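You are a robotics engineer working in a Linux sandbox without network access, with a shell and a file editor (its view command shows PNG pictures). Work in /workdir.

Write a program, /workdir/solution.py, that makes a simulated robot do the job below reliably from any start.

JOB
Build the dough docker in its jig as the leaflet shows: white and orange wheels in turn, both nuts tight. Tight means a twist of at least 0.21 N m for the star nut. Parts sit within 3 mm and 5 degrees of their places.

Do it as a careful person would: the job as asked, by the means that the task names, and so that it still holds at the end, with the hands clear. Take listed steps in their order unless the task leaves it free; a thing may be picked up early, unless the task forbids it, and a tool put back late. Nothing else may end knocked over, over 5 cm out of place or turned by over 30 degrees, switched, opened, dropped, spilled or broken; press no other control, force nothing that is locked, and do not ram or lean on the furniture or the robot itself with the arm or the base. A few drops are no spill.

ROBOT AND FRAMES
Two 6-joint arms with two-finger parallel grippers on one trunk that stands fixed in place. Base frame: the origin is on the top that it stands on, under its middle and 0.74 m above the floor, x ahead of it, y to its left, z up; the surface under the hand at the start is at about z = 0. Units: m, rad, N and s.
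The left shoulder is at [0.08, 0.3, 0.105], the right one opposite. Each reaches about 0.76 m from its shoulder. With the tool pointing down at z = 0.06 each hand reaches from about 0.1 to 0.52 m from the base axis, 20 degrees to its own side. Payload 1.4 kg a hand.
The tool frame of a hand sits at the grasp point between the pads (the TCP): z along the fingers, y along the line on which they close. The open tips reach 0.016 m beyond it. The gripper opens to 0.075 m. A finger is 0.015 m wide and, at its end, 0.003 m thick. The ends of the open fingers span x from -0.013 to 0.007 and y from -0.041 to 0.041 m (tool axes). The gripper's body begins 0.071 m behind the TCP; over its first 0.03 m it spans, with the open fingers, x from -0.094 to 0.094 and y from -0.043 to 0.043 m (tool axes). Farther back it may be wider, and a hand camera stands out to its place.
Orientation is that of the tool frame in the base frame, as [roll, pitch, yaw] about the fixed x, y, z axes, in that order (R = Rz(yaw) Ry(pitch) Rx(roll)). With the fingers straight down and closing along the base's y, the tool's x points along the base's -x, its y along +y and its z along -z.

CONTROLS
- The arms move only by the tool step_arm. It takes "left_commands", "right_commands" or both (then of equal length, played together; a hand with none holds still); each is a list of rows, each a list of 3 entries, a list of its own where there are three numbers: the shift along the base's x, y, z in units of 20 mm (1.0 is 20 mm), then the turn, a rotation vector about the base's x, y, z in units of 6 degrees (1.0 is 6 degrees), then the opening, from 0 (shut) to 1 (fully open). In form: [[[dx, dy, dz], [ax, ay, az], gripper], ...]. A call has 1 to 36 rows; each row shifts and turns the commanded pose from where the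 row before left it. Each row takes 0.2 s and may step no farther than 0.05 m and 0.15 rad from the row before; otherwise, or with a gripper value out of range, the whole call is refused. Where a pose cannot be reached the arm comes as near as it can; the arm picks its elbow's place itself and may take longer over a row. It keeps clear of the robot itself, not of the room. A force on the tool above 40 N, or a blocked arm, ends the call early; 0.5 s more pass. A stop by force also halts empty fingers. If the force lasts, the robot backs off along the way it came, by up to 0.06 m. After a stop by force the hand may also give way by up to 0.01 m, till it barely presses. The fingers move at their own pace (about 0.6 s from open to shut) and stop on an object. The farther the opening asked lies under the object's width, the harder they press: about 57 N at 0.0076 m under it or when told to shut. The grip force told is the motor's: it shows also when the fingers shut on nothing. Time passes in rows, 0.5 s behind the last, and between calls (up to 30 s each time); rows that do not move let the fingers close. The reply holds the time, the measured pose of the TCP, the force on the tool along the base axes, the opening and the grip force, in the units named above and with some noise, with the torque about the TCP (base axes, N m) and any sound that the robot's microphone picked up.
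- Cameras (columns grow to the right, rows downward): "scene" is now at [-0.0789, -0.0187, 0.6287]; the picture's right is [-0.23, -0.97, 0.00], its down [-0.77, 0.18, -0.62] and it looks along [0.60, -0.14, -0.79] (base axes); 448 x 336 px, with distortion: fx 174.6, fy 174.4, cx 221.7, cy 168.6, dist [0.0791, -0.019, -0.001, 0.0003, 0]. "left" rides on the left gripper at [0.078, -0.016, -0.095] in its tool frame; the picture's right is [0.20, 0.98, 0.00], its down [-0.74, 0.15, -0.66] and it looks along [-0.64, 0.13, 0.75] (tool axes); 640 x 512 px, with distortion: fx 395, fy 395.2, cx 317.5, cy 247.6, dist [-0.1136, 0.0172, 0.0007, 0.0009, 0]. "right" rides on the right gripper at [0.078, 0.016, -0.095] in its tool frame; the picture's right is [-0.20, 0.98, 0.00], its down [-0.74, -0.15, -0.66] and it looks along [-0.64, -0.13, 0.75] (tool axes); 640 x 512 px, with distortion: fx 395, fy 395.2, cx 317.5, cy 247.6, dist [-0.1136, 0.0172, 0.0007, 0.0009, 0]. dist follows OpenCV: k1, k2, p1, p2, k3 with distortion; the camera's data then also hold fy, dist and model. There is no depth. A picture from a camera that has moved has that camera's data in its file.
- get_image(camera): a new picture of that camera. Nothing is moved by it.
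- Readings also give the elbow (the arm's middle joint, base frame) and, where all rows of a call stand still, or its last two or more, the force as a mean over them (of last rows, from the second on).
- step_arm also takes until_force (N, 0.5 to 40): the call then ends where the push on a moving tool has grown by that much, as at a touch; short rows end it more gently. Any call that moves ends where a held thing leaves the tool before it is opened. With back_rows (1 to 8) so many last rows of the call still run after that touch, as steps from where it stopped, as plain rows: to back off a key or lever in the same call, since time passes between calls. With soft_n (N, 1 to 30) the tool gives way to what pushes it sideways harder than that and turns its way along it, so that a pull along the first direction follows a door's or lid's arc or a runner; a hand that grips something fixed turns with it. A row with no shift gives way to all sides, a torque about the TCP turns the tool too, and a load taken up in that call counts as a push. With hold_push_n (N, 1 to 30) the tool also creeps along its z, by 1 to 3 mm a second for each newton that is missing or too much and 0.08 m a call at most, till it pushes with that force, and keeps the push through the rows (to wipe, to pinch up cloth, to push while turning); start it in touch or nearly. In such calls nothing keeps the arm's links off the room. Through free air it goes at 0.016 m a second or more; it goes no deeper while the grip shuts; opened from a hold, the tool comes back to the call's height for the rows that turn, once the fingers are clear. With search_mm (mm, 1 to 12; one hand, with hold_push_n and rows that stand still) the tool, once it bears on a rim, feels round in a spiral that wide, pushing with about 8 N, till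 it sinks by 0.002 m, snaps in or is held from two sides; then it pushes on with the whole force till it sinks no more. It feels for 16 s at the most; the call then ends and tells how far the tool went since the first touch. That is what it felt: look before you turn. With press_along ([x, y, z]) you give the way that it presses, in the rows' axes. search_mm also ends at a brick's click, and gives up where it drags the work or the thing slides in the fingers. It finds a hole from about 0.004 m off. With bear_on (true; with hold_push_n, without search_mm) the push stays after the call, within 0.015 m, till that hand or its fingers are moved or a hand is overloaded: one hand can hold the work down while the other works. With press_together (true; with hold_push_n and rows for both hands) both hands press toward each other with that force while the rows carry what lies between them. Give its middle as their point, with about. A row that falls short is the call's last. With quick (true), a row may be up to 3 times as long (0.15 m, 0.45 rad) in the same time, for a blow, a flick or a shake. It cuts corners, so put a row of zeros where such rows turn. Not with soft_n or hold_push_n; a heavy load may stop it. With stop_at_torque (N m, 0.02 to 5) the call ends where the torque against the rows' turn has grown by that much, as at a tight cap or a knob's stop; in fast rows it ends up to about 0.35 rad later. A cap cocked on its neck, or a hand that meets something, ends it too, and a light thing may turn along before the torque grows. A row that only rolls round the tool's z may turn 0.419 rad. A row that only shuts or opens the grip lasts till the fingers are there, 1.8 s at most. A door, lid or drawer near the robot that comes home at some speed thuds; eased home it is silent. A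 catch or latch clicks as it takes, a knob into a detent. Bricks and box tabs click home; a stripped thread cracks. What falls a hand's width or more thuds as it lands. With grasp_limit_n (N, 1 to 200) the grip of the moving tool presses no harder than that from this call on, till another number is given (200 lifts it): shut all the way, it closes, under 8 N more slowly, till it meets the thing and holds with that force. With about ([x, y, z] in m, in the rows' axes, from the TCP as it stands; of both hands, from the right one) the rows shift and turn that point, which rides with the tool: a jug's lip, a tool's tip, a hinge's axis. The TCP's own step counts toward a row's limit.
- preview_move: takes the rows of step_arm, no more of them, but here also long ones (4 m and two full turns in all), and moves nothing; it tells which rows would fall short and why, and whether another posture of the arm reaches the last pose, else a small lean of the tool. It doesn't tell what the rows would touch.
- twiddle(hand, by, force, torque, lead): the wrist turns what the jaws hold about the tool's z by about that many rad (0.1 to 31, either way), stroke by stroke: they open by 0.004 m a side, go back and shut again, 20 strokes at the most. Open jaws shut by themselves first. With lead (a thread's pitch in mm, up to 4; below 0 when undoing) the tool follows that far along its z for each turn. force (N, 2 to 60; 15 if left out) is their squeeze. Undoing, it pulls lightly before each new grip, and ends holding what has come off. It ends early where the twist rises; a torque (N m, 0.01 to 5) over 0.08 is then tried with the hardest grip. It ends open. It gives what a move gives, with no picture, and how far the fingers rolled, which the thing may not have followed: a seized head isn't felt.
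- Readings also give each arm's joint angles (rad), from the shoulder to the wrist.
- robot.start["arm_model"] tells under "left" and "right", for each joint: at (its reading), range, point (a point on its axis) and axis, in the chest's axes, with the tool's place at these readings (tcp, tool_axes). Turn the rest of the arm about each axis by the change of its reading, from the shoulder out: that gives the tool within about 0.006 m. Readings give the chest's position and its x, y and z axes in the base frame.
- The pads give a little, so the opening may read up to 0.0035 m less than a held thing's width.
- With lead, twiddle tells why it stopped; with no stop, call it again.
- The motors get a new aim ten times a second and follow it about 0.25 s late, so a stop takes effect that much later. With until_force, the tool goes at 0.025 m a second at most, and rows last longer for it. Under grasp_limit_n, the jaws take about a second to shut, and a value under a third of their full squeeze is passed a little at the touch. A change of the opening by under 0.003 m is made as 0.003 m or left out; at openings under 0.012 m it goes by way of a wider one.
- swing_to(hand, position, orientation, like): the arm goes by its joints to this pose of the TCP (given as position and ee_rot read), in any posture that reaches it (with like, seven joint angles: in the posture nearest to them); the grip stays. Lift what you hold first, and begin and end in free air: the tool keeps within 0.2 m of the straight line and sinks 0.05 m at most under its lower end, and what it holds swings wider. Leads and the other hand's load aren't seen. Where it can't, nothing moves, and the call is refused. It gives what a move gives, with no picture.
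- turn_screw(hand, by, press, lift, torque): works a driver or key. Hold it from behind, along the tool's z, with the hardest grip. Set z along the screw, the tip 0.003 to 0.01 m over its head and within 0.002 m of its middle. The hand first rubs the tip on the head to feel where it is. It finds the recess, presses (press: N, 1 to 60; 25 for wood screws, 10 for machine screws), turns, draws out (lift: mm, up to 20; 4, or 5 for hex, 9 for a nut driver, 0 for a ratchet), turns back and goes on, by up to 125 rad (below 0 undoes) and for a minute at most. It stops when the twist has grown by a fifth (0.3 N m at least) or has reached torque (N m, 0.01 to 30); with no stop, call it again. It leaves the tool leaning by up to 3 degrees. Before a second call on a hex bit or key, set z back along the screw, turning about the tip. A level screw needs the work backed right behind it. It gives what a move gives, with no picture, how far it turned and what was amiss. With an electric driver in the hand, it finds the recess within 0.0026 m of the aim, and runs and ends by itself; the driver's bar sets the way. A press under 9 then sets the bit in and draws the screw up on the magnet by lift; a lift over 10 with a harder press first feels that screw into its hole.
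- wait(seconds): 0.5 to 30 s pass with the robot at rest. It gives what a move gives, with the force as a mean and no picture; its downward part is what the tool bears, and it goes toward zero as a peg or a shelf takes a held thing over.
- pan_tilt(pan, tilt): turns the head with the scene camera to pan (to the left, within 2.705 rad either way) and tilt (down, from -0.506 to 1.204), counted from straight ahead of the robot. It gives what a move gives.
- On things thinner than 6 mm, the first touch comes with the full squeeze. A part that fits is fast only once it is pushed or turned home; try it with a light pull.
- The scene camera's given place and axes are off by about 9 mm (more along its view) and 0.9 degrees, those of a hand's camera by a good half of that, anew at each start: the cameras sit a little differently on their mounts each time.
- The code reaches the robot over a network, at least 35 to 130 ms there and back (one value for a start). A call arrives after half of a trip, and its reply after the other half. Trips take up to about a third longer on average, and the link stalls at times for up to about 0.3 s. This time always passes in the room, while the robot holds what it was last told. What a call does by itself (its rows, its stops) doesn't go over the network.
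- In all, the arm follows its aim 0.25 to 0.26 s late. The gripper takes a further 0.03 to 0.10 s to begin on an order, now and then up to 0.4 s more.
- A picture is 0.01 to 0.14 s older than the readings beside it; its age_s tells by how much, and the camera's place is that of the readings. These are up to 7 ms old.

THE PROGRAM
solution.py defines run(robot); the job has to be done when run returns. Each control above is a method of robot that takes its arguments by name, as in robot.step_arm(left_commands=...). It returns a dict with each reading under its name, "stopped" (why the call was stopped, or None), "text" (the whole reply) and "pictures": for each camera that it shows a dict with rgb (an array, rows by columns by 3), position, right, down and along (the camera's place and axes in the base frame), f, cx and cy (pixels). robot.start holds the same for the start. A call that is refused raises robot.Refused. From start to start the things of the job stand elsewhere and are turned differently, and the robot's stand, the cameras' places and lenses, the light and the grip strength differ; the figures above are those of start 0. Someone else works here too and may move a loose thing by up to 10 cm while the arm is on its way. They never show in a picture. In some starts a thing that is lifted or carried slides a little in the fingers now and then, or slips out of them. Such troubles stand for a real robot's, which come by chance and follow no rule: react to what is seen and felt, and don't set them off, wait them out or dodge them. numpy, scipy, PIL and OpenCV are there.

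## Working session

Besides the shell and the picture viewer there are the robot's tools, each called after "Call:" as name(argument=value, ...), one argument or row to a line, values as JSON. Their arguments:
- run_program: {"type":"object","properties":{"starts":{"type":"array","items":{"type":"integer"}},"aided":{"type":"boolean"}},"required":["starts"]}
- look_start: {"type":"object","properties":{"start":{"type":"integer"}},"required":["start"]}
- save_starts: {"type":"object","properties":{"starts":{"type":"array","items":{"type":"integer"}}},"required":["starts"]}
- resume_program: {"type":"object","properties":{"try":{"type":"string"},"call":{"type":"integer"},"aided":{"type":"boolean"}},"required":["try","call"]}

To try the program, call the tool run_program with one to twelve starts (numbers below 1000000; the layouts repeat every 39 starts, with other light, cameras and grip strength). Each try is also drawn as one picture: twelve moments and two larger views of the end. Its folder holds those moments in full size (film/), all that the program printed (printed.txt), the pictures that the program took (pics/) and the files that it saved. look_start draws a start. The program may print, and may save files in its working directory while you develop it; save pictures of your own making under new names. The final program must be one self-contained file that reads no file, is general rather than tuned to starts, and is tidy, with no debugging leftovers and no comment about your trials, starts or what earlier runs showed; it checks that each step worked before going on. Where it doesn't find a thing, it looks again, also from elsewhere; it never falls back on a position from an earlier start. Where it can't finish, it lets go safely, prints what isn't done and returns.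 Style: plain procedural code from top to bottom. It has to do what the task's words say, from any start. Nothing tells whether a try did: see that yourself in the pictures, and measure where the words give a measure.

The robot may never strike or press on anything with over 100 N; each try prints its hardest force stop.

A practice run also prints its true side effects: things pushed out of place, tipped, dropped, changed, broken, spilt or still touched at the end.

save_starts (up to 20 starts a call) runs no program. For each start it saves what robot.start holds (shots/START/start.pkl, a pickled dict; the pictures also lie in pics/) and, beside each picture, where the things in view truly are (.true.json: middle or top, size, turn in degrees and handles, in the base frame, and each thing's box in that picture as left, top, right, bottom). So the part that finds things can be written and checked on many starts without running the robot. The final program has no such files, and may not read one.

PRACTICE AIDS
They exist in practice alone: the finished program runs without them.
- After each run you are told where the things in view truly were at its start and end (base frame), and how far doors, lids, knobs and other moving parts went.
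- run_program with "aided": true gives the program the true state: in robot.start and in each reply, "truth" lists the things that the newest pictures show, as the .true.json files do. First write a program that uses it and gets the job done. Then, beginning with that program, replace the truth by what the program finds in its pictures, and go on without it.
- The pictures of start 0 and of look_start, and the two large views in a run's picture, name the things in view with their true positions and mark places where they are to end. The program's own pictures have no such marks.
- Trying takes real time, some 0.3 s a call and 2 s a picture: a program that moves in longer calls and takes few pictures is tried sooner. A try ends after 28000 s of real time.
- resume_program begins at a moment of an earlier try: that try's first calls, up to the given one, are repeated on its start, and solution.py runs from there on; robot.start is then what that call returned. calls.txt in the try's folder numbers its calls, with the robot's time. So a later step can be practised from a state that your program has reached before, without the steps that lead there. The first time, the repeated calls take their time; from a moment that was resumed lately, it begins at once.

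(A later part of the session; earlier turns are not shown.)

Call:
run_program(
  starts=[300,301,302,303,304,305,306,307,308,309,310,311],
)

```text
start 300: the program ran to its end; ended at 2345 s after 1124 calls; force stops 0; side effects: none; picture: runs/040_start300/film.png
truly, at the start (base frame, m): long bolt middle [0.289, -0.217, 0.083], turned -93.0 degrees; side arm middle [0.152, -0.034, 0.004], turned 111.0 degrees; long bolt middle [0.334, -0.219, 0.083], turned -93.0 degrees; side arm middle [0.196, 0.186, 0.004], turned 102.0 degrees; pin wheel middle [0.24, -0.093, 0.011], turned -152.0 degrees; pin wheel middle [0.224, 0.335, 0.011], turned -108.0 degrees; pin wheel middle [0.282, 0.243, 0.011], turned 79.0 degrees; pin wheel middle [0.459, 0.122, 0.011], turned 25.0 degrees; pin wheel middle [0.374, 0.218, 0.011], turned 172.0 degrees; docker handle middle [0.446, -0.226, 0.078], turned -93.0 degrees; star nut middle [0.379, -0.083, 0.008], turned -69.0 degrees; star nut middle [0.214, 0.007, 0.008], turned -177.0 degrees; bolt rack middle [0.349, -0.22, 0.035], turned -93.0 degrees; hopper middle [0.39, -0.415, 0.023], turned -90.0 degrees; burr housing middle [0.27, -0.4, 0.019], turned -90.0 degrees; bridge middle [0.48, -0.485, 0.005], turned -90.0 degrees
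truly, at the end (base frame, m): long bolt middle [0.315, 0.03, 0.085], turned -94.0 degrees; side arm middle [0.343, 0.03, 0.022], turned -179.0 degrees; long bolt middle [0.37, 0.03, 0.085], turned -93.0 degrees; side arm middle [0.343, 0.031, 0.141], turned 1.0 degrees; pin wheel middle [0.315, 0.03, 0.081], turned -74.0 degrees; pin wheel middle [0.315, 0.03, 0.059], turned 147.0 degrees; pin wheel middle [0.315, 0.031, 0.125], turned 106.0 degrees; pin wheel middle [0.315, 0.031, 0.103], turned 34.0 degrees; pin wheel middle [0.315, 0.03, 0.037], turned 105.0 degrees; docker handle middle [0.426, 0.03, 0.082], turned -89.0 degrees; star nut middle [0.314, 0.03, 0.153], turned -34.0 degrees; star nut middle [0.37, 0.03, 0.154], turned 147.0 degrees; burr housing middle [0.27, -0.4, 0.019], turned -90.0 degrees; flour bin middle [0.276, -0.505, 0.023], turned -90.0 degrees; hopper middle [0.39, -0.415, 0.023], turned -90.0 degrees; thumb nut middle [0.38, -0.52, 0.007], turned -90.0 degrees
The docker is built and both nuts are tight.

start 301: the program ran to its end; ended at 1909 s after 886 calls; force stops 0; side effects: none; picture: runs/040_start301/film.png
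truly, at the start (base frame, m): long bolt middle [0.263, 0.172, 0.083], turned -79.0 degrees; side arm middle [0.553, 0.122, 0.004], turned 79.0 degrees; long bolt middle [0.307, 0.181, 0.083], turned -79.0 degrees; side arm middle [0.465, 0.571, 0.004], turned 106.0 degrees; pin wheel middle [0.327, 0.707, 0.011], turned 131.0 degrees; pin wheel middle [0.287, 0.571, 0.011], turned 138.0 degrees; pin wheel middle [0.158, 0.537, 0.011], turned -85.0 degrees; pin wheel middle [0.461, 0.309, 0.011], turned 77.0 degrees; pin wheel middle [0.441, 0.667, 0.011], turned -30.0 degrees; docker handle middle [0.417, 0.202, 0.078], turned -79.0 degrees; star nut middle [0.216, 0.37, 0.008], turned 116.0 degrees; star nut middle [0.371, 0.282, 0.008], turned -5.0 degrees; bolt rack middle [0.322, 0.184, 0.035], turned -79.0 degrees; thumb nut middle [0.38, -0.12, 0.007], turned -90.0 degrees; ring burr middle [0.318, -0.46, 0.012], turned -90.0 degrees; grain mill leaflet middle [0.634, -0.25, 0.133], turned -90.0 degrees
truly, at the end (base frame, m): long bolt middle [0.315, 0.43, 0.085], turned -4.0 degrees; side arm middle [0.342, 0.43, 0.022], turned -180.0 degrees; long bolt middle [0.37, 0.43, 0.085], turned -93.0 degrees; side arm middle [0.342, 0.43, 0.141], turned 1.0 degrees; pin wheel middle [0.315, 0.43, 0.081], turned 107.0 degrees; pin wheel middle [0.315, 0.43, 0.059], turned 142.0 degrees; pin wheel middle [0.315, 0.43, 0.037], turned -139.0 degrees; pin wheel middle [0.315, 0.43, 0.103], turned 109.0 degrees; pin wheel middle [0.315, 0.43, 0.125], turned -30.0 degrees; docker handle middle [0.426, 0.431, 0.082], turned -89.0 degrees; star nut middle [0.314, 0.43, 0.153], turned -170.0 degrees; star nut middle [0.37, 0.43, 0.154], turned -40.0 degrees; ring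 burr middle [0.318, -0.46, 0.012], turned -90.0 degrees; spindle middle [0.415, -0.522, 0.081], turned -90.0 degrees; spindle holder middle [0.415, -0.522, 0.015], turned -90.0 degrees; bolt rack middle [0.321, 0.184, 0.035], turned -80.0 degrees
The docker is built and both nuts are tight.

start 302: the program ran to its end; ended at 1905 s after 854 calls; force stops 0; side effects: none; picture: runs/040_start302/film.png
truly, at the start (base frame, m): long bolt middle [0.272, 0.081, 0.083], turned -92.0 degrees; side arm middle [0.157, 0.265, 0.004], turned -112.0 degrees; long bolt middle [0.317, 0.079, 0.083], turned -92.0 degrees; side arm middle [0.283, 0.198, 0.004], turned 76.0 degrees; pin wheel middle [0.289, 0.47, 0.011], turned -81.0 degrees; pin wheel middle [0.248, 0.608, 0.011], turned -97.0 degrees; pin wheel middle [0.417, 0.559, 0.011], turned 113.0 degrees; pin wheel middle [0.165, 0.381, 0.011], turned -76.0 degrees; pin wheel middle [0.401, 0.455, 0.011], turned 3.0 degrees; docker handle middle [0.429, 0.076, 0.078], turned -92.0 degrees; star nut middle [0.496, 0.279, 0.008], turned -169.0 degrees; star nut middle [0.368, 0.2, 0.008], turned 66.0 degrees; thumb nut middle [0.38, -0.22, 0.007], turned -90.0 degrees; bridge middle [0.48, -0.185, 0.005], turned -90.0 degrees; flour bin middle [0.276, -0.205, 0.023], turned -90.0 degrees; hopper middle [0.39, -0.115, 0.023], turned -90.0 degrees
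truly, at the end (base frame, m): long bolt middle [0.315, 0.33, 0.085], turned -3.0 degrees; side arm middle [0.343, 0.33, 0.022], turned 179.0 degrees; long bolt middle [0.37, 0.33, 0.085], turned -93.0 degrees; side arm middle [0.342, 0.33, 0.141], turned 2.0 degrees; pin wheel middle [0.315, 0.33, 0.081], turned -72.0 degrees; pin wheel middle [0.315, 0.33, 0.059], turned -179.0 degrees; pin wheel middle [0.315, 0.33, 0.125], turned 71.0 degrees; pin wheel middle [0.315, 0.33, 0.103], turned -37.0 degrees; pin wheel middle [0.315, 0.33, 0.037], turned -2.0 degrees; docker handle middle [0.426, 0.33, 0.082], turned -90.0 degrees; star nut middle [0.314, 0.33, 0.153], turned -160.0 degrees; star nut middle [0.37, 0.33, 0.154], turned -52.0 degrees; ring burr middle [0.318, -0.56, 0.012], turned -90.0 degrees; spindle middle [0.415, -0.622, 0.081], turned -90.0 degrees; flour bin middle [0.276, -0.205, 0.023], turned -90.0 degrees; spindle holder middle [0.415, -0.622, 0.015], turned -90.0 degrees
The docker is built and both nuts are tight.

start 303: the program ran to its end; ended at 2188 s after 983 calls; force stops 0; side effects: none; picture: runs/040_start303/film.png
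truly, at the start (base frame, m): long bolt middle [0.222, -0.161, 0.083], turned -101.0 degrees; side arm middle [0.342, -0.309, 0.004], turned 11.0 degrees; long bolt middle [0.266, -0.169, 0.083], turned -101.0 degrees; side arm middle [0.279, -0.081, 0.004], turned 12.0 degrees; pin wheel middle [0.316, 0.242, 0.011], turned -73.0 degrees; pin wheel middle [0.311, 0.321, 0.011], turned -180.0 degrees; pin wheel middle [0.424, 0.172, 0.011], turned -76.0 degrees; pin wheel middle [0.527, 0.299, 0.011], turned 105.0 degrees; pin wheel middle [0.163, 0.071, 0.011], turned 1.0 degrees; docker handle middle [0.376, -0.191, 0.078], turned -101.0 degrees; star nut middle [0.414, -0.132, 0.008], turned -4.0 degrees; star nut middle [0.404, -0.071, 0.008], turned -161.0 degrees; hopper middle [0.39, -0.415, 0.023], turned -90.0 degrees; burr housing middle [0.27, -0.4, 0.019], turned -90.0 degrees; bolt rack middle [0.281, -0.172, 0.035], turned -101.0 degrees; bridge middle [0.48, -0.485, 0.005], turned -90.0 degrees
truly, at the end (base frame, m): long bolt middle [0.315, 0.03, 0.085], turned -93.0 degrees; side arm middle [0.343, 0.03, 0.141], turned 0.0 degrees; long bolt middle [0.37, 0.03, 0.085], turned -93.0 degrees; side arm middle [0.343, 0.03, 0.022], turned 0.0 degrees; pin wheel middle [0.315, 0.03, 0.081], turned -75.0 degrees; pin wheel middle [0.315, 0.03, 0.059], turned 33.0 degrees; pin wheel middle [0.315, 0.03, 0.037], turned -146.0 degrees; pin wheel middle [0.315, 0.03, 0.103], turned 0.0 degrees; pin wheel middle [0.315, 0.03, 0.125], turned 73.0 degrees; docker handle middle [0.427, 0.03, 0.082], turned -90.0 degrees; star nut middle [0.314, 0.03, 0.153], turned 25.0 degrees; star nut middle [0.37, 0.03, 0.154], turned 78.0 degrees; burr housing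 middle [0.27, -0.4, 0.019], turned -90.0 degrees; flour bin middle [0.276, -0.505, 0.023], turned -90.0 degrees; hopper middle [0.39, -0.415, 0.023], turned -90.0 degrees; thumb nut middle [0.38, -0.52, 0.007], turned -90.0 degrees
The docker is built and both nuts are tight.

start 304: the program ran to its end; ended at 2141 s after 927 calls; force stops 0; side effects: none; picture: runs/040_start304/film.png
truly, at the start (base frame, m): long bolt middle [0.206, -0.163, 0.083], turned -105.0 degrees; side arm middle [0.37, -0.284, 0.004], turned 167.0 degrees; long bolt middle [0.249, -0.175, 0.083], turned -105.0 degrees; side arm middle [0.468, -0.082, 0.004], turned -101.0 degrees; pin wheel middle [0.263, 0.18, 0.011], turned 65.0 degrees; pin wheel middle [0.2, 0.093, 0.011], turned -89.0 degrees; pin wheel middle [0.477, 0.292, 0.011], turned -52.0 degrees; pin wheel middle [0.177, 0.013, 0.011], turned -3.0 degrees; pin wheel middle [0.289, 0.302, 0.011], turned 71.0 degrees; docker handle middle [0.358, -0.203, 0.078], turned -105.0 degrees; star nut middle [0.331, -0.088, 0.008], turned -97.0 degrees; star nut middle [0.347, 0.219, 0.008], turned -88.0 degrees; hopper middle [0.39, -0.415, 0.023], turned -90.0 degrees; burr housing middle [0.27, -0.4, 0.019], turned -90.0 degrees; bolt rack middle [0.264, -0.178, 0.035], turned -105.0 degrees; bridge middle [0.48, -0.485, 0.005], turned -90.0 degrees
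truly, at the end (base frame, m): long bolt middle [0.37, 0.03, 0.085], turned -93.0 degrees; side arm middle [0.343, 0.031, 0.022], turned -180.0 degrees; long bolt middle [0.315, 0.03, 0.085], turned -94.0 degrees; side arm middle [0.343, 0.03, 0.141], turned -179.0 degrees; pin wheel middle [0.315, 0.03, 0.081], turned -37.0 degrees; pin wheel middle [0.315, 0.031, 0.103], turned -145.0 degrees; pin wheel middle [0.315, 0.03, 0.037], turned -68.0 degrees; pin wheel middle [0.315, 0.03, 0.059], turned 44.0 degrees; pin wheel middle [0.315, 0.03, 0.125], turned -38.0 degrees; docker handle middle [0.426, 0.031, 0.082], turned -89.0 degrees; star nut middle [0.314, 0.03, 0.153], turned -33.0 degrees; star nut middle [0.37, 0.03, 0.154], turned 122.0 degrees; burr housing middle [0.27, -0.4, 0.019], turned -90.0 degrees; flour bin middle [0.276, -0.505, 0.023], turned -90.0 degrees; hopper middle [0.39, -0.415, 0.023], turned -90.0 degrees; thumb nut middle [0.38, -0.52, 0.007], turned -90.0 degrees
The docker is built and both nuts are tight.

start 305: the program ran to its end; ended at 2213 s after 1114 calls; force stops 0; side effects: none; picture: runs/040_start305/film.png
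truly, at the start (base frame, m): long bolt middle [0.311, 0.048, 0.083], turned -85.0 degrees; side arm middle [0.227, 0.268, 0.004], turned 104.0 degrees; long bolt middle [0.355, 0.052, 0.083], turned -85.0 degrees; side arm middle [0.197, 0.096, 0.004], turned 6.0 degrees; pin wheel middle [0.192, 0.362, 0.011], turned -173.0 degrees; pin wheel middle [0.28, 0.576, 0.011], turned 86.0 degrees; pin wheel middle [0.391, 0.638, 0.011], turned 110.0 degrees; pin wheel middle [0.205, 0.45, 0.011], turned -132.0 degrees; pin wheel middle [0.448, 0.487, 0.011], turned 138.0 degrees; docker handle middle [0.467, 0.062, 0.078], turned -85.0 degrees; star nut middle [0.464, 0.406, 0.008], turned -10.0 degrees; star nut middle [0.355, 0.466, 0.008], turned 14.0 degrees; thumb nut middle [0.38, -0.22, 0.007], turned -90.0 degrees; bridge middle [0.48, -0.185, 0.005], turned -90.0 degrees; flour bin middle [0.276, -0.205, 0.023], turned -90.0 degrees; hopper middle [0.39, -0.115, 0.023], turned -90.0 degrees
truly, at the end (base frame, m): long bolt middle [0.37, 0.33, 0.085], turned -3.0 degrees; side arm middle [0.343, 0.331, 0.022], turned -180.0 degrees; long bolt middle [0.315, 0.33, 0.085], turned -4.0 degrees; side arm middle [0.343, 0.33, 0.141], turned 1.0 degrees; pin wheel middle [0.315, 0.33, 0.125], turned -108.0 degrees; pin wheel middle [0.315, 0.33, 0.059], turned 0.0 degrees; pin wheel middle [0.315, 0.33, 0.081], turned 36.0 degrees; pin wheel middle [0.315, 0.33, 0.103], turned 144.0 degrees; pin wheel middle [0.315, 0.33, 0.037], turned 108.0 degrees; docker handle middle [0.426, 0.331, 0.082], turned -90.0 degrees; star nut middle [0.314, 0.33, 0.153], turned 87.0 degrees; star nut middle [0.37, 0.33, 0.154], turned -114.0 degrees; ring burr middle [0.318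, -0.56, 0.012], turned -90.0 degrees; spindle middle [0.415, -0.622, 0.081], turned -90.0 degrees; flour bin middle [0.276, -0.205, 0.023], turned -90.0 degrees; spindle holder middle [0.415, -0.622, 0.015], turned -90.0 degrees
The nut has slipped out of the fingers.
The docker is built and both nuts are tight.

start 306: the program ran to its end; ended at 1972 s after 905 calls; force stops 0; side effects: none; picture: runs/040_start306/film.png
truly, at the start (base frame, m): long bolt middle [0.281, 0.175, 0.083], turned -104.0 degrees; side arm middle [0.294, 0.305, 0.004], turned -108.0 degrees; long bolt middle [0.324, 0.164, 0.083], turned -104.0 degrees; side arm middle [0.466, 0.287, 0.004], turned -98.0 degrees; pin wheel middle [0.202, 0.431, 0.011], turned -28.0 degrees; pin wheel middle [0.302, 0.571, 0.011], turned 35.0 degrees; pin wheel middle [0.139, 0.531, 0.011], turned 137.0 degrees; pin wheel middle [0.337, 0.695, 0.011], turned -36.0 degrees; pin wheel middle [0.402, 0.575, 0.011], turned -83.0 degrees; docker handle middle [0.433, 0.137, 0.078], turned -104.0 degrees; star nut middle [0.186, 0.211, 0.008], turned 149.0 degrees; star nut middle [0.23, 0.343, 0.008], turned 101.0 degrees; bolt rack middle [0.339, 0.16, 0.035], turned -104.0 degrees; thumb nut middle [0.38, -0.12, 0.007], turned -90.0 degrees; ring burr middle [0.318, -0.46, 0.012], turned -90.0 degrees; grain mill leaflet middle [0.634, -0.25, 0.133], turned -90.0 degrees
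truly, at the end (base frame, m): long bolt middle [0.315, 0.43, 0.085], turned -4.0 degrees; side arm middle [0.343, 0.43, 0.022], turned -178.0 degrees; long bolt middle [0.37, 0.43, 0.085], turned -93.0 degrees; side arm middle [0.342, 0.431, 0.141], turned -180.0 degrees; pin wheel middle [0.315, 0.43, 0.081], turned -106.0 degrees; pin wheel middle [0.315, 0.43, 0.059], turned 38.0 degrees; pin wheel middle [0.315, 0.43, 0.037], turned 74.0 degrees; pin wheel middle [0.315, 0.43, 0.103], turned -110.0 degrees; pin wheel middle [0.314, 0.43, 0.125], turned -39.0 degrees; docker handle middle [0.426, 0.43, 0.082], turned -90.0 degrees; star nut middle [0.37, 0.431, 0.154], turned -160.0 degrees; star nut middle [0.314, 0.431, 0.153], turned -170.0 degrees; ring burr middle [0.318, -0.46, 0.012], turned -90.0 degrees; spindle middle [0.415, -0.522, 0.081], turned -90.0 degrees; spindle holder middle [0.415, -0.522, 0.015], turned -90.0 degrees; sieve frame middle [0.33, -0.685, 0.02], turned -90.0 degrees
The docker is built and both nuts are tight.

start 307: the program ran to its end; ended at 2188 s after 1037 calls; force stops 0; side effects: none; picture: runs/040_start307/film.png
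truly, at the start (base frame, m): long bolt middle [0.291, -0.211, 0.083], turned -89.0 degrees; side arm middle [0.327, -0.081, 0.004], turned -92.0 degrees; long bolt middle [0.336, -0.21, 0.083], turned -89.0 degrees; side arm middle [0.154, -0.152, 0.004], turned 134.0 degrees; pin wheel middle [0.192, 0.016, 0.011], turned 139.0 degrees; pin wheel middle [0.207, 0.117, 0.011], turned 101.0 degrees; pin wheel middle [0.261, 0.249, 0.011], turned -100.0 degrees; pin wheel middle [0.439, 0.147, 0.011], turned -144.0 degrees; pin wheel middle [0.461, -0.061, 0.011], turned 61.0 degrees; docker handle middle [0.448, -0.214, 0.078], turned -92.0 degrees; star nut middle [0.183, 0.21, 0.008], turned 162.0 degrees; star nut middle [0.223, -0.063, 0.008], turned -142.0 degrees; bolt rack middle [0.351, -0.213, 0.035], turned -89.0 degrees; hopper middle [0.39, -0.415, 0.023], turned -90.0 degrees; bridge middle [0.48, -0.485, 0.005], turned -90.0 degrees; thumb nut middle [0.38, -0.52, 0.007], turned -90.0 degrees
truly, at the end (base frame, m): long bolt middle [0.315, 0.03, 0.085], turned -93.0 degrees; side arm middle [0.343, 0.03, 0.022], turned -179.0 degrees; long bolt middle [0.37, 0.03, 0.085], turned -93.0 degrees; side arm middle [0.343, 0.03, 0.141], turned -180.0 degrees; pin wheel middle [0.315, 0.03, 0.037], turned 145.0 degrees; pin wheel middle [0.315, 0.03, 0.103], turned 37.0 degrees; pin wheel middle [0.315, 0.03, 0.081], turned -178.0 degrees; pin wheel middle [0.315, 0.03, 0.059], turned 178.0 degrees; pin wheel middle [0.315, 0.03, 0.125], turned 73.0 degrees; docker handle middle [0.426, 0.03, 0.082], turned -89.0 degrees; star nut middle [0.314, 0.03, 0.153], turned -106.0 degrees; star nut middle [0.37, 0.03, 0.154], turned 138.0 degrees; burr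 housing middle [0.27, -0.4, 0.019], turned -90.0 degrees; flour bin middle [0.276, -0.505, 0.023], turned -90.0 degrees; hopper middle [0.39, -0.415, 0.023], turned -90.0 degrees; thumb nut middle [0.38, -0.52, 0.007], turned -90.0 degrees
The docker is built and both nuts are tight.

start 308: the program ran to its end; ended at 1833 s after 853 calls; force stops 0; side effects: none; picture: runs/040_start308/film.png
truly, at the start (base frame, m): long bolt middle [0.162, 0.141, 0.083], turned -81.0 degrees; long bolt middle [0.207, 0.148, 0.083], turned -81.0 degrees; side arm middle [0.422, 0.164, 0.004], turned -92.0 degrees; pin wheel middle [0.231, 0.361, 0.011], turned 124.0 degrees; pin wheel middle [0.193, 0.457, 0.011], turned 149.0 degrees; pin wheel middle [0.438, 0.572, 0.011], turned -134.0 degrees; pin wheel middle [0.32, 0.437, 0.011], turned -3.0 degrees; pin wheel middle [0.465, 0.449, 0.011], turned -152.0 degrees; docker handle middle [0.317, 0.167, 0.078], turned -81.0 degrees; star nut middle [0.484, 0.147, 0.008], turned -32.0 degrees; thumb nut middle [0.38, -0.22, 0.007], turned -90.0 degrees; bridge middle [0.48, -0.185, 0.005], turned -90.0 degrees; flour bin middle [0.276, -0.205, 0.023], turned -90.0 degrees; hopper middle [0.39, -0.115, 0.023], turned -90.0 degrees; dough docker leaflet middle [0.634, 0.33, 0.133], turned -90.0 degrees; grain mill leaflet middle [0.634, -0.35, 0.133], turned -90.0 degrees
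truly, at the end (base frame, m): long bolt middle [0.37, 0.331, 0.085], turned -3.0 degrees; side arm middle [0.342, 0.33, 0.022], turned 1.0 degrees; long bolt middle [0.314, 0.331, 0.085], turned -93.0 degrees; side arm middle [0.342, 0.331, 0.141], turned 1.0 degrees; pin wheel middle [0.314, 0.331, 0.125], turned 179.0 degrees; pin wheel middle [0.315, 0.33, 0.103], turned 71.0 degrees; pin wheel middle [0.315, 0.33, 0.081], turned 180.0 degrees; pin wheel middle [0.315, 0.33, 0.059], turned 0.0 degrees; pin wheel middle [0.315, 0.33, 0.037], turned -144.0 degrees; docker handle middle [0.426, 0.331, 0.082], turned -90.0 degrees; star nut middle [0.37, 0.331, 0.154], turned 120.0 degrees; star nut middle [0.314, 0.331, 0.153], turned 30.0 degrees; ring burr middle [0.318, -0.56, 0.012], turned -90.0 degrees; spindle middle [0.415, -0.622, 0.081], turned -90.0 degrees; flour bin middle [0.276, -0.205, 0.023], turned -90.0 degrees; thumb nut middle [0.38, -0.22, 0.007], turned -90.0 degrees
The docker is built and both nuts are tight.

start 309: the program ran to its end; ended at 2036 s after 926 calls; force stops 0; side effects: none; picture: runs/040_start309/film.png
truly, at the start (base frame, m): long bolt middle [0.171, 0.081, 0.083], turned -93.0 degrees; side arm middle [0.377, 0.201, 0.004], turned -174.0 degrees; long bolt middle [0.216, 0.079, 0.083], turned -93.0 degrees; side arm middle [0.211, 0.197, 0.004], turned 91.0 degrees; pin wheel middle [0.286, 0.687, 0.011], turned 131.0 degrees; pin wheel middle [0.185, 0.581, 0.011], turned 153.0 degrees; pin wheel middle [0.337, 0.51, 0.011], turned -170.0 degrees; pin wheel middle [0.189, 0.437, 0.011], turned -54.0 degrees; pin wheel middle [0.445, 0.519, 0.011], turned 73.0 degrees; docker handle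 middle [0.328, 0.074, 0.078], turned -93.0 degrees; star nut middle [0.467, 0.031, 0.008], turned 5.0 degrees; star nut middle [0.275, 0.177, 0.008], turned -159.0 degrees; thumb nut middle [0.38, -0.22, 0.007], turned -90.0 degrees; bridge middle [0.48, -0.185, 0.005], turned -90.0 degrees; flour bin middle [0.276, -0.205, 0.023], turned -90.0 degrees; hopper middle [0.39, -0.115, 0.023], turned -90.0 degrees
truly, at the end (base frame, m): long bolt middle [0.314, 0.33, 0.085], turned -93.0 degrees; side arm middle [0.343, 0.329, 0.022], turned -180.0 degrees; long bolt middle [0.37, 0.33, 0.085], turned -93.0 degrees; side arm middle [0.342, 0.33, 0.141], turned -178.0 degrees; pin wheel middle [0.315, 0.33, 0.125], turned 72.0 degrees; pin wheel middle [0.315, 0.33, 0.059], turned 71.0 degrees; pin wheel middle [0.315, 0.33, 0.037], turned 143.0 degrees; pin wheel middle [0.315, 0.33, 0.103], turned -144.0 degrees; pin wheel middle [0.315, 0.33, 0.081], turned 36.0 degrees; docker handle middle [0.426, 0.33, 0.082], turned -90.0 degrees; star nut middle [0.314, 0.33, 0.153], turned 12.0 degrees; star nut middle [0.37, 0.33, 0.154], turned 140.0 degrees; ring burr middle [0.318, -0.56, 0.012], turned -90.0 degrees; flour bin middle [0.276, -0.205, 0.023], turned -90.0 degrees; spindle middle [0.415, -0.622, 0.081], turned -90.0 degrees; thumb nut middle [0.38, -0.22, 0.007], turned -90.0 degrees
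The docker is built and both nuts are tight.

start 310: the program ran to its end; ended at 1882 s after 827 calls; force stops 0; side effects: none; picture: runs/040_start310/film.png
truly, at the start (base frame, m): long bolt middle [0.331, 0.204, 0.083], turned -115.0 degrees; side arm middle [0.434, 0.606, 0.004], turned 103.0 degrees; long bolt middle [0.372, 0.185, 0.083], turned -115.0 degrees; side arm middle [0.196, 0.14, 0.004], turned -104.0 degrees; pin wheel middle [0.136, 0.562, 0.011], turned -73.0 degrees; pin wheel middle [0.199, 0.691, 0.011], turned 156.0 degrees; pin wheel middle [0.292, 0.597, 0.011], turned 97.0 degrees; pin wheel middle [0.378, 0.515, 0.011], turned -174.0 degrees; pin wheel middle [0.207, 0.465, 0.011], turned 49.0 degrees; docker handle middle [0.474, 0.138, 0.078], turned -115.0 degrees; star nut middle [0.46, 0.518, 0.008], turned -77.0 degrees; star nut middle [0.153, 0.336, 0.008], turned -168.0 degrees; thumb nut middle [0.38, -0.12, 0.007], turned -90.0 degrees; ring burr middle [0.318, -0.46, 0.012], turned -90.0 degrees; grain mill leaflet middle [0.634, -0.25, 0.133], turned -90.0 degrees; spindle middle [0.415, -0.522, 0.081], turned -90.0 degrees
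truly, at the end (base frame, m): long bolt middle [0.315, 0.43, 0.085], turned -93.0 degrees; side arm middle [0.342, 0.43, 0.141], turned 1.0 degrees; long bolt middle [0.37, 0.43, 0.085], turned -93.0 degrees; side arm middle [0.343, 0.43, 0.022], turned 1.0 degrees; pin wheel middle [0.315, 0.43, 0.081], turned -143.0 degrees; pin wheel middle [0.315, 0.43, 0.059], turned 111.0 degrees; pin wheel middle [0.315, 0.43, 0.037], turned 73.0 degrees; pin wheel middle [0.315, 0.43, 0.103], turned -108.0 degrees; pin wheel middle [0.315, 0.43, 0.125], turned 1.0 degrees; docker handle middle [0.426, 0.43, 0.082], turned -90.0 degrees; star nut middle [0.314, 0.43, 0.153], turned 15.0 degrees; star nut middle [0.37, 0.43, 0.154], turned 78.0 degrees; ring burr middle [0.318, -0.46, 0.012], turned -90.0 degrees; spindle middle [0.415, -0.522, 0.081], turned -90.0 degrees; spindle holder middle [0.415, -0.522, 0.015], turned -90.0 degrees; sieve frame middle [0.33, -0.685, 0.02], turned -90.0 degrees
The docker is built and both nuts are tight.

start 311: the program ran to its end; ended at 1920 s after 856 calls; force stops 0; side effects: none; picture: runs/040_start311/film.png
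truly, at the start (base frame, m): long bolt middle [0.244, 0.193, 0.083], turned -110.0 degrees; side arm middle [0.454, 0.24, 0.004], turned -70.0 degrees; long bolt middle [0.286, 0.178, 0.083], turned -110.0 degrees; side arm middle [0.19, 0.45, 0.004], turned 144.0 degrees; pin wheel middle [0.37, 0.688, 0.011], turned -87.0 degrees; pin wheel middle [0.457, 0.653, 0.011], turned 167.0 degrees; pin wheel middle [0.289, 0.682, 0.011], turned -159.0 degrees; pin wheel middle [0.31, 0.589, 0.011], turned -147.0 degrees; pin wheel middle [0.215, 0.57, 0.011], turned 76.0 degrees; docker handle middle [0.392, 0.141, 0.078], turned -110.0 degrees; star nut middle [0.463, 0.545, 0.008], turned 83.0 degrees; star nut middle [0.132, 0.353, 0.008], turned 15.0 degrees; thumb nut middle [0.38, -0.12, 0.007], turned -90.0 degrees; ring burr middle [0.318, -0.46, 0.012], turned -90.0 degrees; grain mill leaflet middle [0.634, -0.25, 0.133], turned -90.0 degrees; spindle middle [0.415, -0.522, 0.081], turned -90.0 degrees
truly, at the end (base frame, m): long bolt middle [0.314, 0.43, 0.085], turned -3.0 degrees; side arm middle [0.342, 0.43, 0.022], turned 1.0 degrees; long bolt middle [0.37, 0.43, 0.085], turned -93.0 degrees; side arm middle [0.342, 0.43, 0.141], turned -179.0 degrees; pin wheel middle [0.314, 0.43, 0.125], turned -107.0 degrees; pin wheel middle [0.315, 0.43, 0.103], turned 145.0 degrees; pin wheel middle [0.315, 0.43, 0.081], turned 145.0 degrees; pin wheel middle [0.315, 0.43, 0.059], turned -144.0 degrees; pin wheel middle [0.314, 0.43, 0.037], turned 36.0 degrees; docker handle middle [0.426, 0.431, 0.082], turned -90.0 degrees; star nut middle [0.314, 0.43, 0.153], turned 128.0 degrees; star nut middle [0.37, 0.43, 0.154], turned -94.0 degrees; spindle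 middle [0.415, -0.522, 0.081], turned -90.0 degrees; spindle holder middle [0.415, -0.522, 0.015], turned -90.0 degrees; bolt rack middle [0.3, 0.173, 0.035], turned -110.0 degrees; sieve frame middle [0.33, -0.685, 0.02], turned -90.0 degrees
The docker is built and both nuts are tight.
```

```bash
cd /workdir && cp solution.py dev/solution_040.py && rm -rf src_040 && cp -r src src_040 && ls runs/040_start300 runs/040_start300/film; ls runs/040_start300/pics | wc -l; tail -5 runs/040_start300/calls.txt; cat runs/040_start305/printed.txt; df -h /workdir | tail -1
```

```text
runs/040_start300:
calls.txt
film
film.png
pics
printed.txt
solution.py

runs/040_start300/film:
00_0s.png
01_49s.png
02_120s.png
03_193s.png
04_350s.png
05_551s.png
06_848s.png
07_1106s.png
08_1371s.png
09_1604s.png
10_1975s.png
11_2345s.png
254
1120 2331.0 s swing_to
1121 2338.0 s step_arm
1122 2338.1 s get_image
1123 2339.1 s swing_to
1124 2345.3 s step_arm
The nut has slipped out of the fingers.
The docker is built and both nuts are tight.
/dev/vda        252G   32G   50G  40% /
```

View /workdir/runs/040_start305/film.png

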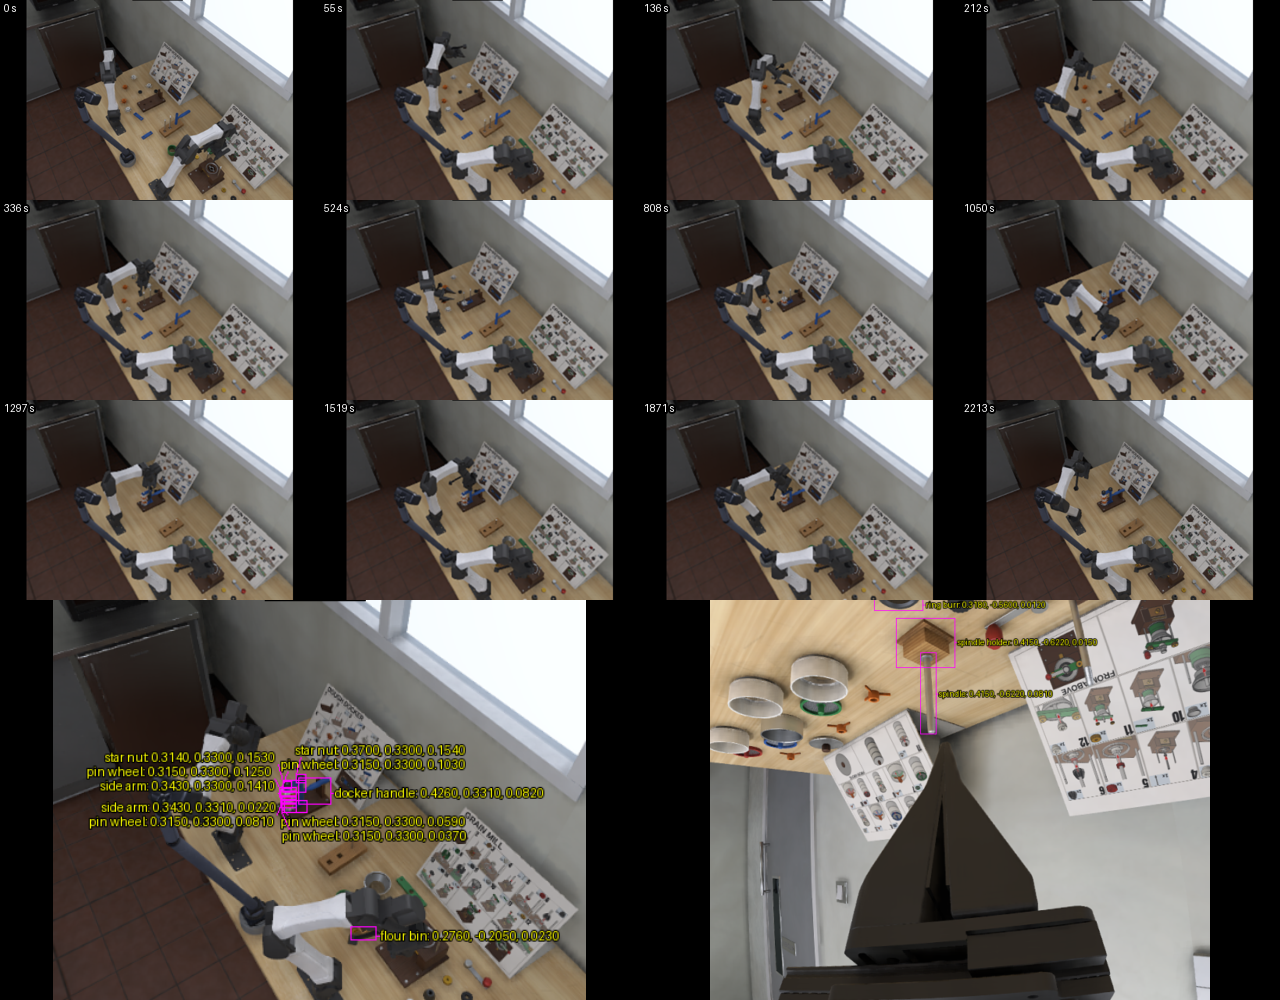

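```bash
cd /workdir && ls runs/040_start300/pics | tail -6; F=""; for d in runs/040_start3*; do F="$F $(ls $d/pics/*.png $d/pics/*.jpg 2>/dev/null | grep -v scene | sort -V | tail -1)"; done; echo $F; python - $F <<'E'
import sys,cv2,numpy as np
ims=[]
for f in sys.argv[1:]:
    im=cv2.imread(f)[::-1,::-1].copy(); im=cv2.resize(im,None,fx=.72,fy=.72,interpolation=cv2.INTER_AREA); cv2.putText(im,f.split('/')[1],(3,16),0,.55,(0,255,255),2); ims.append(im)
cv2.imwrite('m.jpg',np.vstack([np.hstack(ims[i:i+4]) for i in (0,4,8)]))
E
```

```text
868_right.json
868_right.png
872_right.json
872_right.png
881_right.json
881_right.png
runs/040_start300/pics/1187_right.png runs/040_start301/pics/946_left.png runs/040_start302/pics/915_left.png runs/040_start303/pics/1045_left.png runs/040_start304/pics/989_left.png runs/040_start305/pics/1177_left.png runs/040_start306/pics/965_left.png runs/040_start307/pics/1097_left.png runs/040_start308/pics/913_left.png runs/040_start309/pics/986_left.png runs/040_start310/pics/886_left.png runs/040_start311/pics/916_left.png
```

View /workdir/m.jpg

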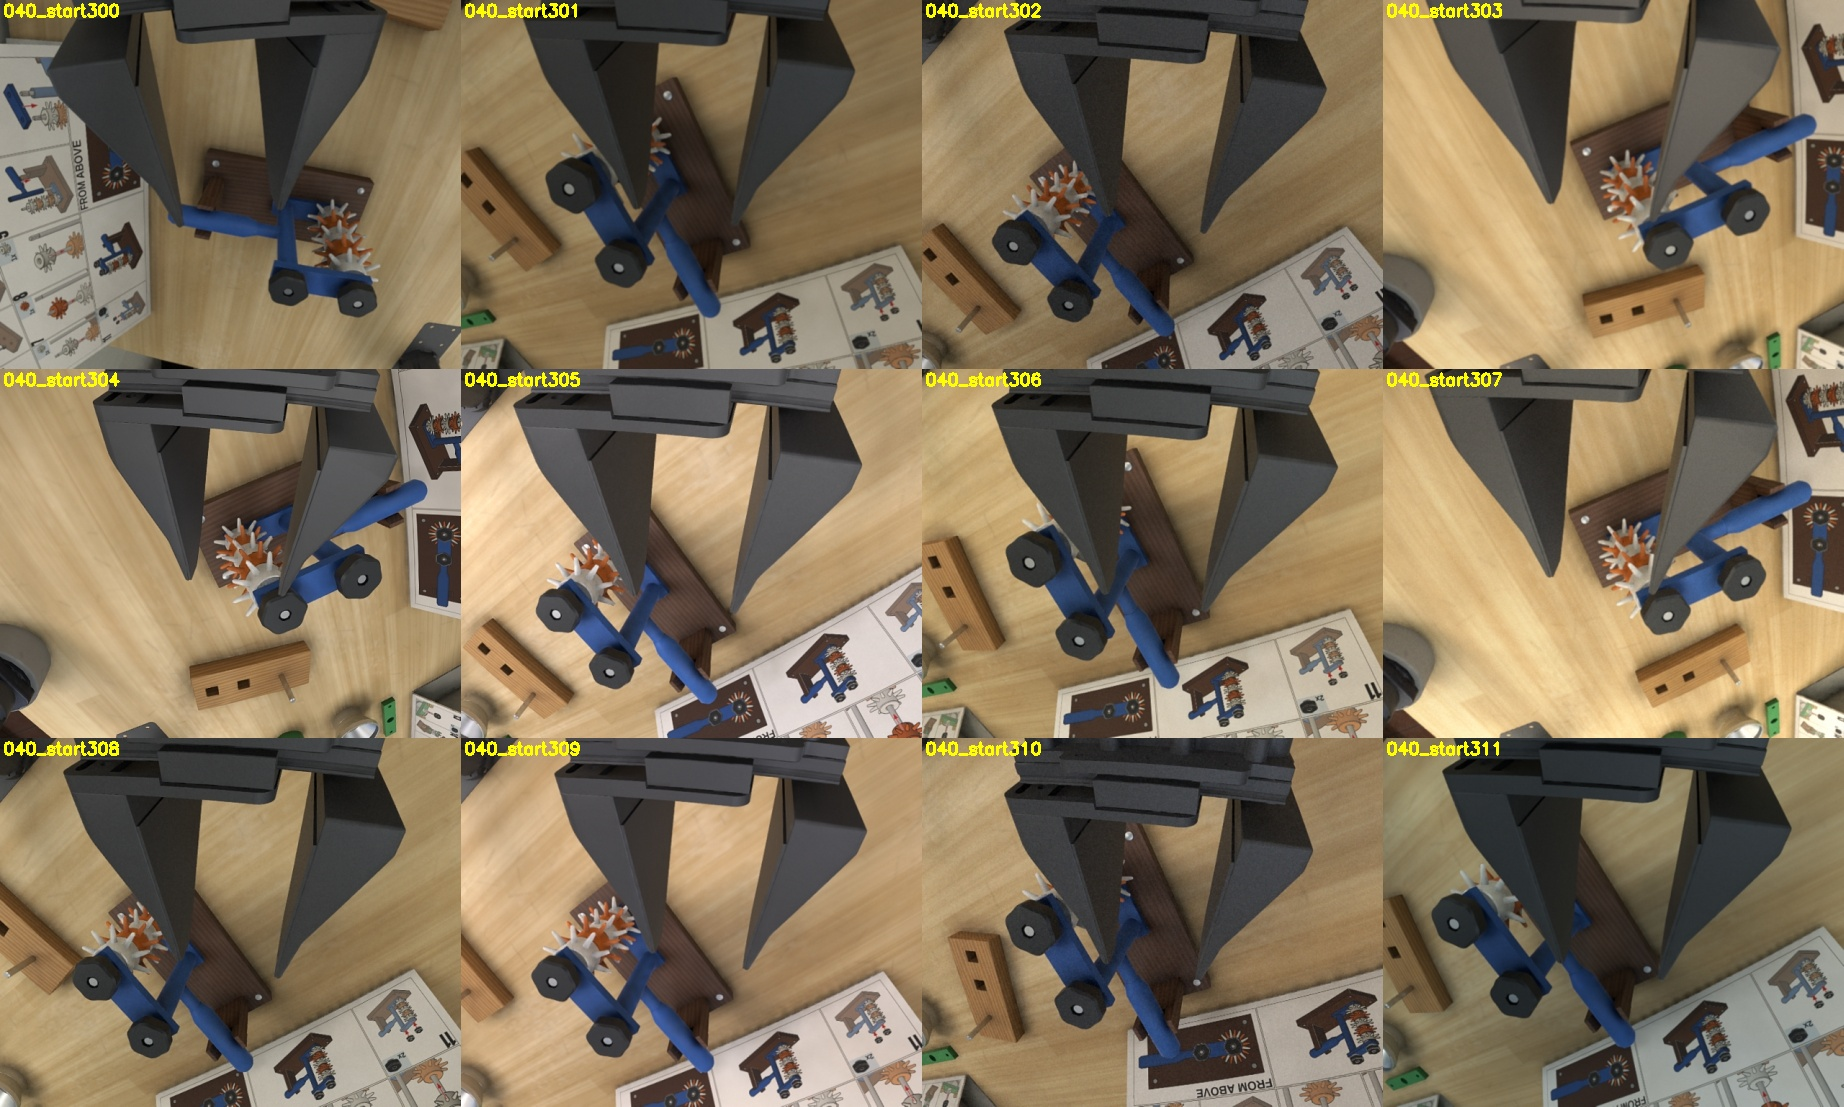

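```bash
cd /workdir && cat > dev/stack.py <<'E'
import sys,glob,cv2,numpy as np,json,re
ims=[]
for d in sorted(glob.glob('runs/%s_start*'%sys.argv[1])):
    fs=sorted([f for f in glob.glob(d+'/pics/*.png') if 'scene' not in f],key=lambda f:int(f.split('/')[-1].split('_')[0]))[-32:]
    best=(0,None)
    for f in fs:
        im=cv2.imread(f); b,g,r=[np.log(cv2.GaussianBlur(im[...,i],(0,0),1).astype(float)+3) for i in range(3)]
        o=((r-g>.55)&(g-b>.6)&(r>4)).astype(np.uint8); j=json.load(open(f[:-4]+'.json'))
        if o.sum()<50: continue
        c=np.median(np.argwhere(o),0); s=o.sum()
        if s>best[0]: best=(s,f,c)
    im=cv2.imread(best[1]); y,x=np.clip(best[2].astype(int),130,[512-130,640-130]); im=cv2.resize(im[y-130:y+130,x-130:x+130][::-1,::-1],None,fx=1.5,fy=1.5,interpolation=cv2.INTER_CUBIC)
    cv2.putText(im,d[-8:]+' '+best[1].split('/')[-1][:-4],(3,16),0,.55,(0,255,255),2); ims.append(im)
while len(ims)%4: ims.append(0*ims[0])
cv2.imwrite('m.jpg',np.vstack([np.hstack(ims[i:i+4]) for i in range(0,len(ims),4)]))
E
python dev/stack.py 040
```

```text
(no output)
```

View /workdir/m.jpg

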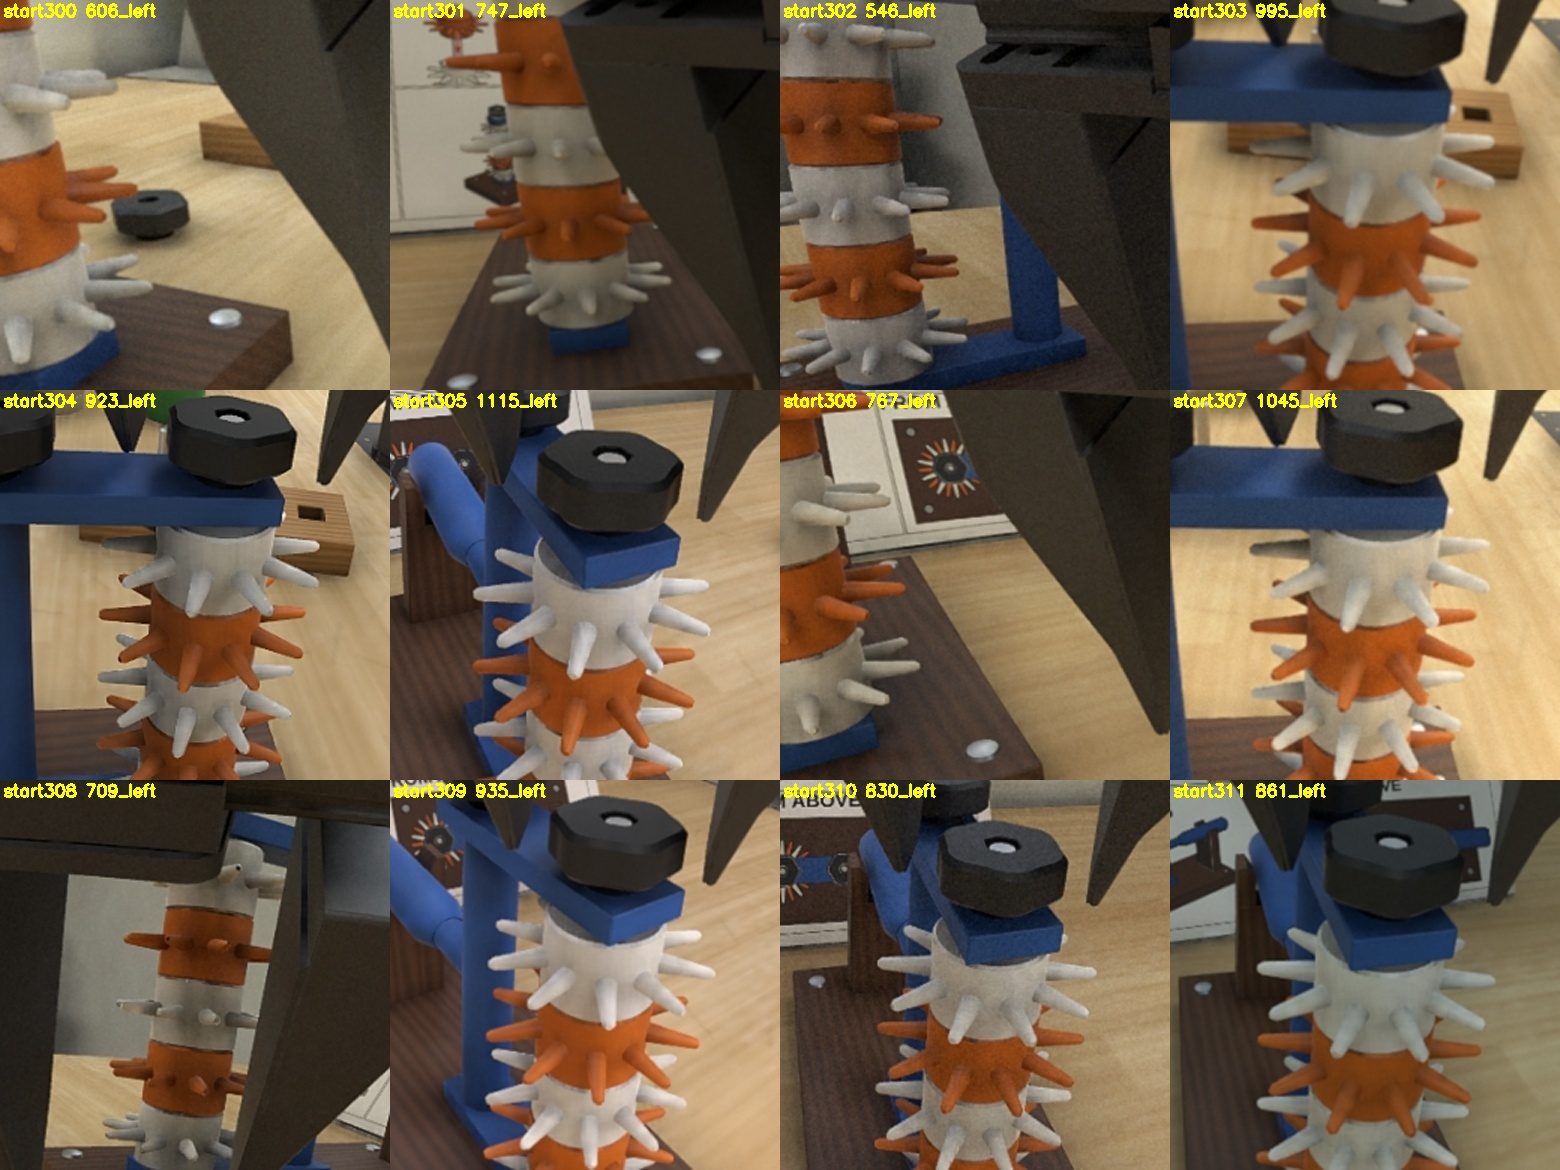

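```bash
cd /workdir && ls runs/040_start305/pics/*.png | sed 's/.*\///' | sort -n | tail -95 | tr '\n' ' '; python - <<'E'
import glob,cv2,numpy as np
fs=sorted(glob.glob('runs/040_start305/pics/*.png'),key=lambda f:int(f.split('/')[-1].split('_')[0]))
fs=[f for f in fs if 'scene' not in f][-72:]
ims=[]
for f in fs:
    im=cv2.resize(cv2.imread(f)[::-1,::-1].copy(),None,fx=.3,fy=.3,interpolation=cv2.INTER_AREA); cv2.putText(im,f.split('/')[-1][:-4],(3,14),0,.45,(0,255,255),1); ims.append(im)
cv2.imwrite('m.jpg',np.vstack([np.hstack(ims[i:i+9]) for i in range(0,72,9)]))
E
```

```text
226_left.png 230_left.png 235_left.png 244_left.png 248_left.png 264_left.png 269_left.png 275_left.png 283_left.png 287_left.png 303_left.png 308_left.png 313_left.png 318_left.png 320_left.png 322_left.png 325_left.png 327_left.png 329_left.png 331_left.png 334_left.png 336_left.png 338_left.png 340_left.png 342_left.png 344_left.png 347_left.png 349_left.png 351_left.png 354_left.png 357_left.png 361_left.png 369_left.png 373_left.png 387_left.png 391_left.png 397_left.png 405_left.png 409_left.png 427_left.png 431_left.png 434_left.png 438_left.png 446_left.png 450_left.png 461_left.png 466_left.png 471_left.png 478_left.png 482_left.png 499_left.png 503_left.png 508_left.png 519_left.png 523_left.png 525_left.png 542_left.png 547_left.png 552_left.png 560_left.png 565_left.png 567_left.png 569_left.png 571_left.png 573_left.png 575_left.png 577_left.png 581_left.png 583_left.png 585_left.png 587_left.png 589_left.png 591_left.png 593_left.png 595_left.png 597_left.png 600_left.png 603_left.png 608_left.png 617_left.png 621_left.png 632_left.png 636_left.png 850_left.png 865_left.png 870_left.png 874_left.png 881_left.png 885_left.png 902_left.png 1115_left.png 1135_left.png 1156_left.png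 1166_left.png 1177_left.png 
```

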